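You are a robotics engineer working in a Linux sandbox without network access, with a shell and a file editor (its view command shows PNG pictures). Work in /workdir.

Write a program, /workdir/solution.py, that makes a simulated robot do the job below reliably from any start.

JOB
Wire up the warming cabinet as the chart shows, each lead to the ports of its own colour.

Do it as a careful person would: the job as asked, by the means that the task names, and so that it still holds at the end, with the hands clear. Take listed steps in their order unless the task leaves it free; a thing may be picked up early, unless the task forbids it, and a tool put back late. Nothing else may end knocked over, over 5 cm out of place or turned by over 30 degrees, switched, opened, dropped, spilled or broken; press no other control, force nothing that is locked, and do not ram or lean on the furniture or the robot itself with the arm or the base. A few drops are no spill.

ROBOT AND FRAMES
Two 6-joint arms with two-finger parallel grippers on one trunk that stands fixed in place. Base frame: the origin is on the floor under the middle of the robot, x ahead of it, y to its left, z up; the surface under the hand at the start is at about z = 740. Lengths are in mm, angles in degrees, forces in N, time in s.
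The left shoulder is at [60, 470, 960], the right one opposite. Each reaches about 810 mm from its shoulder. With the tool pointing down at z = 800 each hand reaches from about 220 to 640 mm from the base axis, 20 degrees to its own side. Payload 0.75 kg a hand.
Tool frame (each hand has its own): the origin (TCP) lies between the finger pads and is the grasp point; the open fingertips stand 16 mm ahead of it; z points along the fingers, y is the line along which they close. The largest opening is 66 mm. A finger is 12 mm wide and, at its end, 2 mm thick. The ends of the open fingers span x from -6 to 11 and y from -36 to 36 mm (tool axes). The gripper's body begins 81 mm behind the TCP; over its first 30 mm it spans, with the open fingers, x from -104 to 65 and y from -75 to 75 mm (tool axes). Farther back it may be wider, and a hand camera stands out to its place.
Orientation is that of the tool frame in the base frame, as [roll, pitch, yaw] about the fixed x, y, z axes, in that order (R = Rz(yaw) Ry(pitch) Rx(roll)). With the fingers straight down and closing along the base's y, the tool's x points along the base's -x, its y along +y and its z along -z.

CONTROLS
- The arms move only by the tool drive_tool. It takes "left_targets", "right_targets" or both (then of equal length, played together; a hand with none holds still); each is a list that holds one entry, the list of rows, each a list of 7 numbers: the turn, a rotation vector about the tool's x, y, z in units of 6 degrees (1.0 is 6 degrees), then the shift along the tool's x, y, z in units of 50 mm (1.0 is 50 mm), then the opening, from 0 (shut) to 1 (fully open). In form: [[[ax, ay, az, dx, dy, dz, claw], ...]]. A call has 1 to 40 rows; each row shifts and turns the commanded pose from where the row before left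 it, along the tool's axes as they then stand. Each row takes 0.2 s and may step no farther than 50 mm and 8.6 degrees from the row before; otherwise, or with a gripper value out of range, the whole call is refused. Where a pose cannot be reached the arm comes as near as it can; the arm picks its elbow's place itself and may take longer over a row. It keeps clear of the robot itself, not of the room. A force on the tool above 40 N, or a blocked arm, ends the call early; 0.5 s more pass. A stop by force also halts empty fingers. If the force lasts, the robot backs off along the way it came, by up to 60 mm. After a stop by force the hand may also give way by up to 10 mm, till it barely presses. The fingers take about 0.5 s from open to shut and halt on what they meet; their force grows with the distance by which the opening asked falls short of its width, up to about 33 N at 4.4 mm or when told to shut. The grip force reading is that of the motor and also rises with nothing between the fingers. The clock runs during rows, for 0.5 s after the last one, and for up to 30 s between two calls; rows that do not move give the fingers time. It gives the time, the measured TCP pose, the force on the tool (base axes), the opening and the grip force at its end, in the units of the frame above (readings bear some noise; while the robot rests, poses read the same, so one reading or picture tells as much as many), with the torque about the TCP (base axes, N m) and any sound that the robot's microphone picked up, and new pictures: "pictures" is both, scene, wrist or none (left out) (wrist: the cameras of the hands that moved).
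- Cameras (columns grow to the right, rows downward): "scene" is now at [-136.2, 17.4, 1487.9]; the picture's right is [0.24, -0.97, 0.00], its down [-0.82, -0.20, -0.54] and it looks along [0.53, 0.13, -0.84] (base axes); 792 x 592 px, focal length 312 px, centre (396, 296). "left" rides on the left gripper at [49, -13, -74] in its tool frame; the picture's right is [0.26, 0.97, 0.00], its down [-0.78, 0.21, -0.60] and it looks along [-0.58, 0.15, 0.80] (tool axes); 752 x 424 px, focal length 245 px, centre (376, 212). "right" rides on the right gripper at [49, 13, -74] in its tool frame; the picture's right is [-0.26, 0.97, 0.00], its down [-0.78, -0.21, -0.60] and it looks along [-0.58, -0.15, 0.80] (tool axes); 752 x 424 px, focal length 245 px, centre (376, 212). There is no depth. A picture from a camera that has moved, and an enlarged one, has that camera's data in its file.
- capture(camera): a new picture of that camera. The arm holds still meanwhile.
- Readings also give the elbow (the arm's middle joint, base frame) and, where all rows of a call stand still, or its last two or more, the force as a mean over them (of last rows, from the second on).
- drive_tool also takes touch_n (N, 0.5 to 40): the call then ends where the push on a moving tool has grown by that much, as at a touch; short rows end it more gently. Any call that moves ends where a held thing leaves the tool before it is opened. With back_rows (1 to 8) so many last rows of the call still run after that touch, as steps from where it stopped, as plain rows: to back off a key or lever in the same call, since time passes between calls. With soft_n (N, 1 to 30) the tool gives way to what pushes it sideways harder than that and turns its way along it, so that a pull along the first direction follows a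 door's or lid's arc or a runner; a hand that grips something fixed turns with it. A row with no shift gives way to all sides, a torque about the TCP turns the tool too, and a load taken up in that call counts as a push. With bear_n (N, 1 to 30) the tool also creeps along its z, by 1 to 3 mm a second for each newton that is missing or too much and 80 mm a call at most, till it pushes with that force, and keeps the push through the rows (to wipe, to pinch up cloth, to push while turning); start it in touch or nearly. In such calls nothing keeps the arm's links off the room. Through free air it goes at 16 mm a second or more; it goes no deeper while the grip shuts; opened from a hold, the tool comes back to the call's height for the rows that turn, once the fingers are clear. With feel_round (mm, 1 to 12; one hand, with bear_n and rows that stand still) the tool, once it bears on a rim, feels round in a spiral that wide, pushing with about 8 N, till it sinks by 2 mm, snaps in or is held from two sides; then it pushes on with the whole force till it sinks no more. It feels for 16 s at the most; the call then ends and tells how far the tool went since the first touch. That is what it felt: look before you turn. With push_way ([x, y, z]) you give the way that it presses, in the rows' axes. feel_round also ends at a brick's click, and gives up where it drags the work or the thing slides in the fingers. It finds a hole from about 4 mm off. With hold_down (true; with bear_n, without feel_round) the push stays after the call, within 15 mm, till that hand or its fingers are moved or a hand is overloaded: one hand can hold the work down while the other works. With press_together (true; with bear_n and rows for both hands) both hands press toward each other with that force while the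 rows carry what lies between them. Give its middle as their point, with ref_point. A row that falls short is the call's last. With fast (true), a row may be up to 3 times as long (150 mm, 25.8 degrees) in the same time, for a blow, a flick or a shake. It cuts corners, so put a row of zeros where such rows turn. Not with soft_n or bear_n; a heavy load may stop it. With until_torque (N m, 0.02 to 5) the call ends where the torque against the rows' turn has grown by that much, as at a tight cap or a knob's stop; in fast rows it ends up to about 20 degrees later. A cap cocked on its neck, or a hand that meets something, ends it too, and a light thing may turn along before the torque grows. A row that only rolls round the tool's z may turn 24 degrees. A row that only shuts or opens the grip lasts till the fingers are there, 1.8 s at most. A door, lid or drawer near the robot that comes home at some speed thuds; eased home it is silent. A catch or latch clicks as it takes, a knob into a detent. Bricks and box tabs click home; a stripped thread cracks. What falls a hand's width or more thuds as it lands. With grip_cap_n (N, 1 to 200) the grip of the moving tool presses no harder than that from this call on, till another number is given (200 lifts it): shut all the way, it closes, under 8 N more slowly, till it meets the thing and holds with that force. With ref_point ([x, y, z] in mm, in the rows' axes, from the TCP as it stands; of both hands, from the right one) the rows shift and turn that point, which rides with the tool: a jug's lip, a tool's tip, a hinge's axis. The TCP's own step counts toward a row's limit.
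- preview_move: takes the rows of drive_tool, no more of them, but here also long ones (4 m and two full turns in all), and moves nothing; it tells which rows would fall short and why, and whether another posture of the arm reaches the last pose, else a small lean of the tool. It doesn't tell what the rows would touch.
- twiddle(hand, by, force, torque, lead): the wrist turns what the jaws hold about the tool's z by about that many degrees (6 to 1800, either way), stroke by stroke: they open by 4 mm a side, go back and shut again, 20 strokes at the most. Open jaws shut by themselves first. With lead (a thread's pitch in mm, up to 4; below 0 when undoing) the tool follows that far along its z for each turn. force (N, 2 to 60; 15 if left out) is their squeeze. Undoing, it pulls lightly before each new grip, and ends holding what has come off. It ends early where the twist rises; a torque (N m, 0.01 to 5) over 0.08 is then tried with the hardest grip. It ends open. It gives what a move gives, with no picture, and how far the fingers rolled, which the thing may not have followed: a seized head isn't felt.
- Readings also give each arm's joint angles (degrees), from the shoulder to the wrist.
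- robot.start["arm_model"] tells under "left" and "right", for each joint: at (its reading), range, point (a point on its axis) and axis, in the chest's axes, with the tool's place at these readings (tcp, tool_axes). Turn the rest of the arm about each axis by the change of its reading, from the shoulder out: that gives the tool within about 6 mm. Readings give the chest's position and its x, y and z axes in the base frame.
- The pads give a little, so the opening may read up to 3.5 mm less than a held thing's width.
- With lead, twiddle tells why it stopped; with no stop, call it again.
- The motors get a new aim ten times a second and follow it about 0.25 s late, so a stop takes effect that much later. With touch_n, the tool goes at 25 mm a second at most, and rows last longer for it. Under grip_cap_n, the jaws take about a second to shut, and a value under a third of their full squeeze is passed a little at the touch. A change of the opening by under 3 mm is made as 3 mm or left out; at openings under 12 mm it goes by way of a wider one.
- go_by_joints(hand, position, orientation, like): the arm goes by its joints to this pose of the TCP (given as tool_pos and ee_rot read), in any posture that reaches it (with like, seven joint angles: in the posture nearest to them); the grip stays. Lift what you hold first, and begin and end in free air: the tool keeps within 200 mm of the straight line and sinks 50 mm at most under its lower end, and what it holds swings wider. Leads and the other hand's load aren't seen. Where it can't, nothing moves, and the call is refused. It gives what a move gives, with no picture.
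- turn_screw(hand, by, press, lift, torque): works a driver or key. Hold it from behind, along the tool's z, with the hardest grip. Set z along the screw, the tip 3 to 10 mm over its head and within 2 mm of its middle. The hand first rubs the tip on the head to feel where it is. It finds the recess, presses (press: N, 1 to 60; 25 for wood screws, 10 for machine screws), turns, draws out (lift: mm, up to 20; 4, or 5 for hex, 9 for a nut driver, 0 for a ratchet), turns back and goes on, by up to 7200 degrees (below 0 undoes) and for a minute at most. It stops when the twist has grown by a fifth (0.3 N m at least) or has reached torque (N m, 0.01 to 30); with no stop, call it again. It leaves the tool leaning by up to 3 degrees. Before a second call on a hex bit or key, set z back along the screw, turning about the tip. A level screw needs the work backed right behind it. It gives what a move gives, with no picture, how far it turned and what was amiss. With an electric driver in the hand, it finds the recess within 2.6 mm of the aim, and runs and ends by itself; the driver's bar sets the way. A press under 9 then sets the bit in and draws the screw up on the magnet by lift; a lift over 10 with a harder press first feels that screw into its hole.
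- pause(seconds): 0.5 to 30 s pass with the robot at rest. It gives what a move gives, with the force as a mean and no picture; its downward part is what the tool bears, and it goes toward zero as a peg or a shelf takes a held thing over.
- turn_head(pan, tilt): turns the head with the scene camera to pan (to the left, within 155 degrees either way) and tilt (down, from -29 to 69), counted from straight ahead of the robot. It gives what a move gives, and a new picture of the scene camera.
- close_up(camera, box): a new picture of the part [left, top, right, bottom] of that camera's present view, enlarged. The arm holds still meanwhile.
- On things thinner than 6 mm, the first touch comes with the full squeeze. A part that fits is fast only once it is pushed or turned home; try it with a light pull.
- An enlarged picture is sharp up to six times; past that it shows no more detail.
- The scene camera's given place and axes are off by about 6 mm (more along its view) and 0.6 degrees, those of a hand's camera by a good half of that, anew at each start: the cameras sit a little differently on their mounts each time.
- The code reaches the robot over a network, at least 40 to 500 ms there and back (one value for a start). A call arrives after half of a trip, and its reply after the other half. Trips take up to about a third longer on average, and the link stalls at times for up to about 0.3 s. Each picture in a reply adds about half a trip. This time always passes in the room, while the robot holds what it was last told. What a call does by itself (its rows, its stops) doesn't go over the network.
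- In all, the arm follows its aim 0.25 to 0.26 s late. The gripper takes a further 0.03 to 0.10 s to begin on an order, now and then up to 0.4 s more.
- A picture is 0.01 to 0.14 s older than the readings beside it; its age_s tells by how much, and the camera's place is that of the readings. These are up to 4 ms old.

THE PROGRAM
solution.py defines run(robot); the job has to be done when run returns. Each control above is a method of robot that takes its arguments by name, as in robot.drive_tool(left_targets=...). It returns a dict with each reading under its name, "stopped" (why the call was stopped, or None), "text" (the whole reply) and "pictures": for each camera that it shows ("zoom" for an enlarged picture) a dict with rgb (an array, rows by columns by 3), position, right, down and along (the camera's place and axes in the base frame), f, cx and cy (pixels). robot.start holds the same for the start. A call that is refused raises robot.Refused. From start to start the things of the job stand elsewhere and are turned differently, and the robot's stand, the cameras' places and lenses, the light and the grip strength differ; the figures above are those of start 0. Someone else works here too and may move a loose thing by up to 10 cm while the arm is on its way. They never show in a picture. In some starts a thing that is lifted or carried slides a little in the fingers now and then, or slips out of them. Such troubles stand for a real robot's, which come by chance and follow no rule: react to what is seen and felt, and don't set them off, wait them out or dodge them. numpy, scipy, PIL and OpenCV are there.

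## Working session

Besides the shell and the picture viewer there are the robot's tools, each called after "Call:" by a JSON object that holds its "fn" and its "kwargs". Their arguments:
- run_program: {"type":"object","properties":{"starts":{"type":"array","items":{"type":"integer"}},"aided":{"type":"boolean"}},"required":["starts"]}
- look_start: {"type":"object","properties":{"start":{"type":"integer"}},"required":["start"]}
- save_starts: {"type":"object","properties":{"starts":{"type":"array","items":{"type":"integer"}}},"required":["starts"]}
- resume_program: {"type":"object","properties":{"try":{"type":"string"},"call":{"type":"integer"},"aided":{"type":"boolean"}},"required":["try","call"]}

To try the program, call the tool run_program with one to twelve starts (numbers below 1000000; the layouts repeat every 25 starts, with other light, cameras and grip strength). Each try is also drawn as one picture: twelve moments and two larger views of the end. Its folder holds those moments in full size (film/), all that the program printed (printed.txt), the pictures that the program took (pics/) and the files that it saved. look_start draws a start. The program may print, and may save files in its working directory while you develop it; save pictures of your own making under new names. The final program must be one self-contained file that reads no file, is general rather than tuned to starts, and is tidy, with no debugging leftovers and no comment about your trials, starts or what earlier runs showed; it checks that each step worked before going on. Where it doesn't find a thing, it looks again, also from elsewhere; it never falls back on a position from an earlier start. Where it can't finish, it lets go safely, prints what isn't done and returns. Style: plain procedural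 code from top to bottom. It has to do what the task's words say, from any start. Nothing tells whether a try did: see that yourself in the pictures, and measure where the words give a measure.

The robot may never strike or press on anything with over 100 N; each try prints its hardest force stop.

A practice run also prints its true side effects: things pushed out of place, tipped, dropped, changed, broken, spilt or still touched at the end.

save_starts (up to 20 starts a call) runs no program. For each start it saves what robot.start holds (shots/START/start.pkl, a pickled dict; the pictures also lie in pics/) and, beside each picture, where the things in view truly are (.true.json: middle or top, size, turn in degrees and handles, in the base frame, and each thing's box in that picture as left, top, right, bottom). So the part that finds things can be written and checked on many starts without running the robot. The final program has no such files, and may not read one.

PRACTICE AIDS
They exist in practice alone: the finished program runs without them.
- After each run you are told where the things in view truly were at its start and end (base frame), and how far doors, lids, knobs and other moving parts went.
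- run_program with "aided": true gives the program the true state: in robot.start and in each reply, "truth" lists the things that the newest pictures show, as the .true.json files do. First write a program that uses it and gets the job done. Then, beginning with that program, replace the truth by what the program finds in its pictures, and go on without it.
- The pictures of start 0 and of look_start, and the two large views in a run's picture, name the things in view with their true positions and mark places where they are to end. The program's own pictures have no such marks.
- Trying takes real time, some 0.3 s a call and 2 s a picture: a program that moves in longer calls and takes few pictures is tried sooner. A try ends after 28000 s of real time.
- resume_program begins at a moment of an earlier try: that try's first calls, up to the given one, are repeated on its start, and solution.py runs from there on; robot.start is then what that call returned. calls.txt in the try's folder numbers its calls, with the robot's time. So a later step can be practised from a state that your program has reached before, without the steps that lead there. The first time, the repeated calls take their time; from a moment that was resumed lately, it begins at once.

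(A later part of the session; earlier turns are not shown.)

Call:
{"fn": "run_program", "kwargs": {"starts": [86,87,88,89,90,91,92,93,96,109]}}

```text
start 86: the program ran to its end; ended at 543 s after 372 calls; force stops 0; side effects: none; picture: runs/034_start86/film.png
truly, at the start (base frame, mm): red lead middle [292.0, 266.0, 743.0]; red plug middle [374.0, 359.0, 747.0], turned -82.0 degrees; red plug middle [398.0, 201.0, 747.0], turned -81.0 degrees; orange lead middle [257.0, -118.0, 742.0]; orange plug middle [369.0, 95.0, 747.0], turned -91.0 degrees; orange plug middle [360.0, -335.0, 747.0], turned -91.0 degrees; blue lead middle [274.0, -110.0, 743.0]; blue plug middle [398.0, 28.0, 747.0], turned -102.0 degrees; blue plug middle [332.0, -286.0, 747.0], turned -102.0 degrees; green lead middle [335.0, -115.0, 749.0]; green plug middle [366.0, -15.0, 747.0], turned -92.0 degrees; wiring chart middle [683.0, 187.0, 873.0], turned -96.0 degrees
truly, at the end (base frame, mm): red lead middle [336.0, 192.0, 759.0]; red plug middle [429.0, 270.0, 780.0], turned -90.0 degrees; red plug middle [429.0, 115.0, 780.0], turned -90.0 degrees; orange lead middle [290.0, -91.0, 754.0]; orange plug middle [429.0, 65.0, 780.0], turned -90.0 degrees; orange plug middle [429.0, -245.0, 780.0], turned -91.0 degrees; blue lead middle [339.0, -145.0, 757.0]; blue plug middle [430.0, 15.0, 780.0], turned -90.0 degrees; blue plug middle [430.0, -305.0, 780.0], turned -91.0 degrees; green lead middle [360.0, -122.0, 760.0]; green plug middle [432.0, -35.0, 780.0], turned -90.0 degrees
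All plugs are home in the ports of their colour.

start 87: the program ran to its end; ended at 653 s after 459 calls; force stops 11, the hardest at 40 N; side effects: none; picture: runs/034_start87/film.png
truly, at the start (base frame, mm): red lead middle [285.0, 169.0, 743.0]; red plug middle [349.0, 275.0, 747.0], turned -71.0 degrees; red plug middle [400.0, 124.0, 747.0], turned -71.0 degrees; orange lead middle [284.0, -210.0, 742.0]; orange plug middle [333.0, 26.0, 747.0], turned -75.0 degrees; orange plug middle [443.0, -390.0, 747.0], turned -75.0 degrees; blue lead middle [315.0, -85.0, 743.0]; blue plug middle [450.0, 54.0, 747.0], turned -106.0 degrees; blue plug middle [360.0, -253.0, 747.0], turned -106.0 degrees; green lead middle [397.0, -154.0, 749.0]; green plug middle [446.0, -54.0, 747.0], turned -94.0 degrees
truly, at the end (base frame, mm): red lead middle [386.0, 143.0, 760.0]; red plug middle [479.0, 220.0, 780.0], turned -91.0 degrees; red plug middle [480.0, 65.0, 780.0], turned -90.0 degrees; orange lead middle [341.0, -141.0, 754.0]; orange plug middle [480.0, 15.0, 780.0], turned -90.0 degrees; orange plug middle [479.0, -295.0, 780.0], turned -89.0 degrees; blue lead middle [390.0, -204.0, 758.0]; blue plug middle [479.0, -35.0, 780.0], turned -90.0 degrees; blue plug middle [479.0, -355.0, 780.0], turned -91.0 degrees; green lead middle [409.0, -171.0, 760.0]; green plug middle [481.0, -85.0, 780.0], turned -90.0 degrees
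All plugs are home in the ports of their colour.

start 88: the program ran to its end; ended at 623 s after 406 calls; force stops 0; side effects: none; picture: runs/034_start88/film.png
truly, at the start (base frame, mm): red lead middle [296.0, 217.0, 743.0]; red plug middle [416.0, 251.0, 747.0], turned -114.0 degrees; red plug middle [350.0, 105.0, 747.0], turned -114.0 degrees; orange lead middle [248.0, -165.0, 741.0]; orange plug middle [371.0, 41.0, 747.0], turned -94.0 degrees; orange plug middle [338.0, -387.0, 747.0], turned -94.0 degrees; blue lead middle [321.0, -78.0, 743.0]; blue plug middle [438.0, 65.0, 747.0], turned -99.0 degrees; blue plug middle [387.0, -251.0, 747.0], turned -99.0 degrees; green lead middle [389.0, -140.0, 749.0]; green plug middle [420.0, -30.0, 747.0], turned -93.0 degrees
truly, at the end (base frame, mm): red lead middle [386.0, 142.0, 759.0]; red plug middle [479.0, 220.0, 779.0], turned -90.0 degrees; red plug middle [480.0, 65.0, 780.0], turned -90.0 degrees; orange lead middle [366.0, -161.0, 754.0]; orange plug middle [479.0, 15.0, 779.0], turned -91.0 degrees; orange plug middle [479.0, -295.0, 780.0], turned -89.0 degrees; blue lead middle [388.0, -193.0, 757.0]; blue plug middle [478.0, -34.0, 780.0], turned -92.0 degrees; blue plug middle [480.0, -355.0, 780.0], turned -91.0 degrees; green lead middle [409.0, -170.0, 759.0]; green plug middle [482.0, -85.0, 780.0], turned -90.0 degrees
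All plugs are home in the ports of their colour.

start 89: the program ran to its end; ended at 514 s after 400 calls; force stops 0; side effects: none; picture: runs/034_start89/film.png
truly, at the start (base frame, mm): red lead middle [283.0, 216.0, 743.0]; red plug middle [391.0, 278.0, 747.0], turned -100.0 degrees; red plug middle [363.0, 120.0, 747.0], turned -100.0 degrees; orange lead middle [302.0, -150.0, 742.0]; orange plug middle [399.0, 57.0, 747.0], turned -94.0 degrees; orange plug middle [411.0, -372.0, 747.0], turned -92.0 degrees; blue lead middle [305.0, -148.0, 745.0]; blue plug middle [401.0, 4.0, 747.0], turned -94.0 degrees; blue plug middle [399.0, -310.0, 747.0], turned -94.0 degrees; green lead middle [335.0, -169.0, 749.0]; green plug middle [367.0, -73.0, 747.0], turned -93.0 degrees; wiring chart middle [702.0, 148.0, 873.0], turned -87.0 degrees
truly, at the end (base frame, mm): red lead middle [336.0, 143.0, 759.0]; red plug middle [430.0, 220.0, 779.0], turned -90.0 degrees; red plug middle [429.0, 65.0, 780.0], turned -89.0 degrees; orange lead middle [291.0, -136.0, 754.0]; orange plug middle [430.0, 15.0, 780.0], turned -90.0 degrees; orange plug middle [429.0, -295.0, 780.0], turned -90.0 degrees; blue lead middle [340.0, -196.0, 757.0]; blue plug middle [429.0, -35.0, 780.0], turned -90.0 degrees; blue plug middle [430.0, -355.0, 780.0], turned -90.0 degrees; green lead middle [359.0, -171.0, 760.0]; green plug middle [430.0, -85.0, 780.0], turned -90.0 degrees
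All plugs are home in the ports of their colour.

start 90: the program ran to its end; ended at 676 s after 525 calls; force stops 15, the hardest at 40 N; side effects: none; picture: runs/034_start90/film.png
truly, at the start (base frame, mm): red lead middle [372.0, 331.0, 743.0]; red plug middle [425.0, 443.0, 747.0], turned -66.0 degrees; red plug middle [492.0, 297.0, 747.0], turned -65.0 degrees; orange lead middle [348.0, -11.0, 742.0]; orange plug middle [470.0, 196.0, 747.0], turned -94.0 degrees; orange plug middle [439.0, -233.0, 747.0], turned -94.0 degrees; blue lead middle [353.0, -42.0, 743.0]; blue plug middle [441.0, 121.0, 747.0], turned -88.0 degrees; blue plug middle [451.0, -199.0, 747.0], turned -88.0 degrees; green lead middle [441.0, -24.0, 749.0]; green plug middle [487.0, 64.0, 747.0], turned -94.0 degrees
truly, at the end (base frame, mm): red lead middle [437.0, 293.0, 761.0]; red plug middle [530.0, 370.0, 780.0], turned -90.0 degrees; red plug middle [530.0, 215.0, 780.0], turned -90.0 degrees; orange lead middle [390.0, 9.0, 754.0]; orange plug middle [529.0, 165.0, 780.0], turned -89.0 degrees; orange plug middle [529.0, -145.0, 780.0], turned -89.0 degrees; blue lead middle [440.0, -46.0, 760.0]; blue plug middle [530.0, 115.0, 780.0], turned -90.0 degrees; blue plug middle [530.0, -205.0, 780.0], turned -90.0 degrees; green lead middle [459.0, -21.0, 758.0]; green plug middle [531.0, 65.0, 780.0], turned -89.0 degrees
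All plugs are home in the ports of their colour.

start 91: the program ran to its end; ended at 556 s after 390 calls; force stops 0; side effects: none; picture: runs/034_start91/film.png
truly, at the start (base frame, mm): red lead middle [369.0, 355.0, 743.0]; red plug middle [459.0, 441.0, 747.0], turned -86.0 degrees; red plug middle [469.0, 281.0, 747.0], turned -86.0 degrees; orange lead middle [292.0, -10.0, 743.0]; orange plug middle [374.0, 214.0, 747.0], turned -86.0 degrees; orange plug middle [414.0, -213.0, 747.0], turned -84.0 degrees; blue lead middle [269.0, 7.0, 743.0]; blue plug middle [393.0, 143.0, 747.0], turned -97.0 degrees; blue plug middle [335.0, -171.0, 747.0], turned -109.0 degrees; green lead middle [392.0, -32.0, 749.0]; green plug middle [436.0, 61.0, 747.0], turned -86.0 degrees
truly, at the end (base frame, mm): red lead middle [386.0, 293.0, 760.0]; red plug middle [479.0, 370.0, 780.0], turned -90.0 degrees; red plug middle [479.0, 215.0, 780.0], turned -90.0 degrees; orange lead middle [366.0, -28.0, 755.0]; orange plug middle [478.0, 165.0, 780.0], turned -90.0 degrees; orange plug middle [479.0, -145.0, 780.0], turned -89.0 degrees; blue lead middle [386.0, -42.0, 760.0]; blue plug middle [478.0, 115.0, 779.0], turned -90.0 degrees; blue plug middle [479.0, -205.0, 780.0], turned -90.0 degrees; green lead middle [409.0, -21.0, 760.0]; green plug middle [481.0, 65.0, 780.0], turned -90.0 degrees
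All plugs are home in the ports of their colour.

start 92: the program ran to its end; ended at 608 s after 384 calls; force stops 0; side effects: none; picture: runs/034_start92/film.png
truly, at the start (base frame, mm): red lead middle [229.0, 167.0, 743.0]; red plug middle [332.0, 236.0, 747.0], turned -96.0 degrees; red plug middle [315.0, 77.0, 747.0], turned -96.0 degrees; orange lead middle [240.0, -198.0, 743.0]; orange plug middle [343.0, 23.0, 747.0], turned -84.0 degrees; orange plug middle [359.0, -406.0, 747.0], turned -90.0 degrees; blue lead middle [264.0, -175.0, 743.0]; blue plug middle [395.0, -43.0, 747.0], turned -105.0 degrees; blue plug middle [311.0, -352.0, 747.0], turned -105.0 degrees; green lead middle [332.0, -214.0, 749.0]; green plug middle [356.0, -110.0, 747.0], turned -89.0 degrees; wiring chart middle [708.0, 57.0, 873.0], turned -91.0 degrees
truly, at the end (base frame, mm): red lead middle [336.0, 92.0, 759.0]; red plug middle [429.0, 170.0, 779.0], turned -90.0 degrees; red plug middle [430.0, 15.0, 780.0], turned -90.0 degrees; orange lead middle [320.0, -216.0, 753.0]; orange plug middle [430.0, -35.0, 780.0], turned -90.0 degrees; orange plug middle [429.0, -345.0, 779.0], turned -89.0 degrees; blue lead middle [336.0, -245.0, 758.0]; blue plug middle [429.0, -85.0, 779.0], turned -90.0 degrees; blue plug middle [429.0, -405.0, 780.0], turned -90.0 degrees; green lead middle [360.0, -221.0, 759.0]; green plug middle [432.0, -135.0, 780.0], turned -91.0 degrees
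All plugs are home in the ports of their colour.

start 93: the program ran to its end; ended at 479 s after 390 calls; force stops 0; side effects: none; picture: runs/034_start93/film.png
truly, at the start (base frame, mm): red lead middle [274.0, 282.0, 743.0]; red plug middle [368.0, 364.0, 747.0], turned -89.0 degrees; red plug middle [371.0, 204.0, 747.0], turned -89.0 degrees; orange lead middle [285.0, -115.0, 742.0]; orange plug middle [388.0, 88.0, 747.0], turned -102.0 degrees; orange plug middle [360.0, -339.0, 747.0], turned -93.0 degrees; blue lead middle [271.0, -99.0, 744.0]; blue plug middle [384.0, 46.0, 747.0], turned -98.0 degrees; blue plug middle [344.0, -270.0, 747.0], turned -98.0 degrees; green lead middle [346.0, -95.0, 749.0]; green plug middle [391.0, 8.0, 747.0], turned -96.0 degrees
truly, at the end (base frame, mm): red lead middle [337.0, 192.0, 759.0]; red plug middle [430.0, 270.0, 780.0], turned -90.0 degrees; red plug middle [430.0, 115.0, 780.0], turned -90.0 degrees; orange lead middle [291.0, -91.0, 755.0]; orange plug middle [430.0, 65.0, 780.0], turned -90.0 degrees; orange plug middle [428.0, -245.0, 780.0], turned -90.0 degrees; blue lead middle [339.0, -145.0, 758.0]; blue plug middle [430.0, 15.0, 780.0], turned -90.0 degrees; blue plug middle [429.0, -305.0, 781.0], turned -90.0 degrees; green lead middle [359.0, -121.0, 760.0]; green plug middle [431.0, -35.0, 780.0], turned -90.0 degrees
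All plugs are home in the ports of their colour.

start 96: the program ran to its end; ended at 610 s after 373 calls; force stops 0; side effects: none; picture: runs/034_start96/film.png
truly, at the start (base frame, mm): red lead middle [340.0, 299.0, 743.0]; red plug middle [449.0, 357.0, 747.0], turned -102.0 degrees; red plug middle [416.0, 201.0, 747.0], turned -102.0 degrees; orange lead middle [243.0, -99.0, 739.0]; orange plug middle [375.0, 101.0, 747.0], turned -97.0 degrees; orange plug middle [322.0, -324.0, 747.0], turned -97.0 degrees; blue lead middle [324.0, -25.0, 743.0]; blue plug middle [443.0, 116.0, 747.0], turned -100.0 degrees; blue plug middle [387.0, -199.0, 747.0], turned -100.0 degrees; green lead middle [392.0, -94.0, 749.0]; green plug middle [430.0, 13.0, 747.0], turned -95.0 degrees
truly, at the end (base frame, mm): red lead middle [386.0, 193.0, 763.0]; red plug middle [480.0, 270.0, 780.0], turned -90.0 degrees; red plug middle [480.0, 115.0, 781.0], turned -90.0 degrees; orange lead middle [343.0, -100.0, 755.0]; orange plug middle [480.0, 64.0, 780.0], turned -89.0 degrees; orange plug middle [480.0, -245.0, 780.0], turned -90.0 degrees; blue lead middle [389.0, -144.0, 757.0]; blue plug middle [480.0, 15.0, 780.0], turned -90.0 degrees; blue plug middle [480.0, -305.0, 780.0], turned -90.0 degrees; green lead middle [412.0, -92.0, 777.0]; green plug middle [481.0, -35.0, 780.0], turned -91.0 degrees
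All plugs are home in the ports of their colour.

start 109: the program ran to its end; ended at 622 s after 420 calls; force stops 0; side effects: none; picture: runs/034_start109/film.png
truly, at the start (base frame, mm): red lead middle [403.0, 368.0, 743.0]; red plug middle [470.0, 473.0, 747.0], turned -73.0 degrees; red plug middle [517.0, 320.0, 747.0], turned -73.0 degrees; orange lead middle [345.0, -62.0, 743.0]; orange plug middle [446.0, 178.0, 747.0], turned -78.0 degrees; orange plug middle [434.0, -251.0, 747.0], turned -73.0 degrees; blue lead middle [322.0, -35.0, 743.0]; blue plug middle [398.0, 137.0, 747.0], turned -79.0 degrees; blue plug middle [434.0, -180.0, 747.0], turned -82.0 degrees; green lead middle [448.0, 1.0, 749.0]; green plug middle [497.0, 104.0, 747.0], turned -94.0 degrees
truly, at the end (base frame, mm): red lead middle [461.0, 260.0, 782.0]; red plug middle [529.0, 369.0, 780.0], turned -87.0 degrees; red plug middle [528.0, 215.0, 780.0], turned -90.0 degrees; orange lead middle [416.0, -14.0, 754.0]; orange plug middle [529.0, 165.0, 780.0], turned -90.0 degrees; orange plug middle [529.0, -146.0, 780.0], turned -89.0 degrees; blue lead middle [439.0, -42.0, 757.0]; blue plug middle [529.0, 115.0, 780.0], turned -89.0 degrees; blue plug middle [530.0, -205.0, 780.0], turned -91.0 degrees; green lead middle [459.0, -22.0, 760.0]; green plug middle [532.0, 65.0, 780.0], turned -90.0 degrees
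All plugs are home in the ports of their colour.
```

```bash
cd /workdir && for s in 87 90; do echo == $s; awk '{printf "%s", (substr($4,1,1)=="c"? "\n" $1 " C" : substr($4,1,1))}' runs/034_start$s/calls.txt | grep -n "dgd.*dgd" ; done; echo == 70; awk '{printf "%s", (substr($4,1,1)=="c"? "\n" $1 " C" : substr($4,1,1))}' runs/030_start70/calls.txt | grep -n "ddgdd"; python3 -c "
from PIL import Image, ImageDraw
import glob,re
tiles=[]
for s in (87,90):
    calls=[l.split() for l in open(f'runs/034_start{s}/calls.txt')]
    seq=''.join(c[3][0] for c in calls).split('c')[1:]
    zs=sorted(glob.glob(f'runs/034_start{s}/pics/*_zoom.png'))
    print(s,len(seq),len(zs))
    pick=[z for z,q in zip(zs,seq) if re.search('ddgdd',q)][:4]+zs[-7:][1::2]+[sorted(glob.glob(f'runs/034_start{s}/film/*'))[-1]]
    tiles+= [(s,p) for p in pick]
w,h=400,260
M=Image.new('RGB',(w*4,h*((len(tiles)+3)//4)))
for i,(s,p) in enumerate(tiles):
    im=Image.open(p).convert('RGB').resize((w,h)); ImageDraw.Draw(im).text((4,4),f'{s} '+p.split('/')[-1],fill=(255,255,0)); M.paste(im,((i%4)*w,(i//4)*h))
M.save('/tmp/m8790.png')
"; cmp solution.py final_v30.py && echo final in place
```

```text
== 87
36:161 Cddddddddddddddddgddddgdddgddgddgddgdg
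== 90
25:79 Cdddddddddddddddgddddddgdddgddgddgdddd
26:117 Cdddddddddddddddgddddddgdddgddgddgddd
27:154 Cddddddddddddddgddddddgddgddgddgddd
== 70
30:115 Cdddddddddddddgddddddgdddddg
87 77 77
90 79 79
final in place
```

View /tmp/m8790.png

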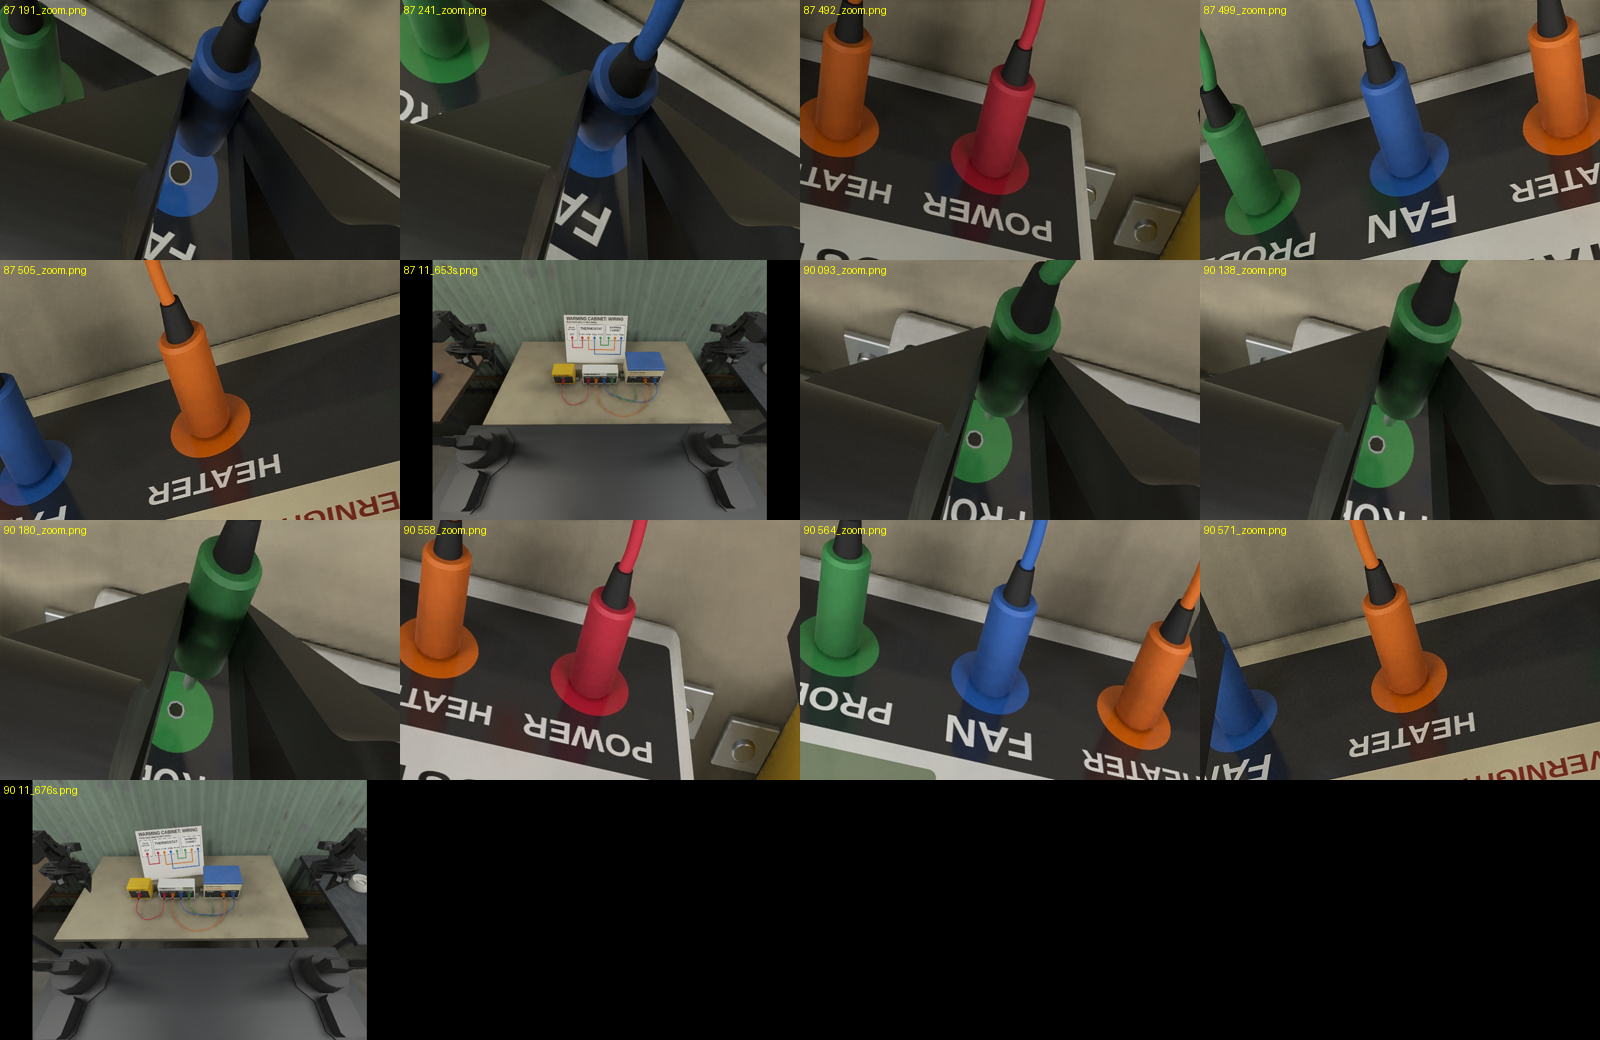

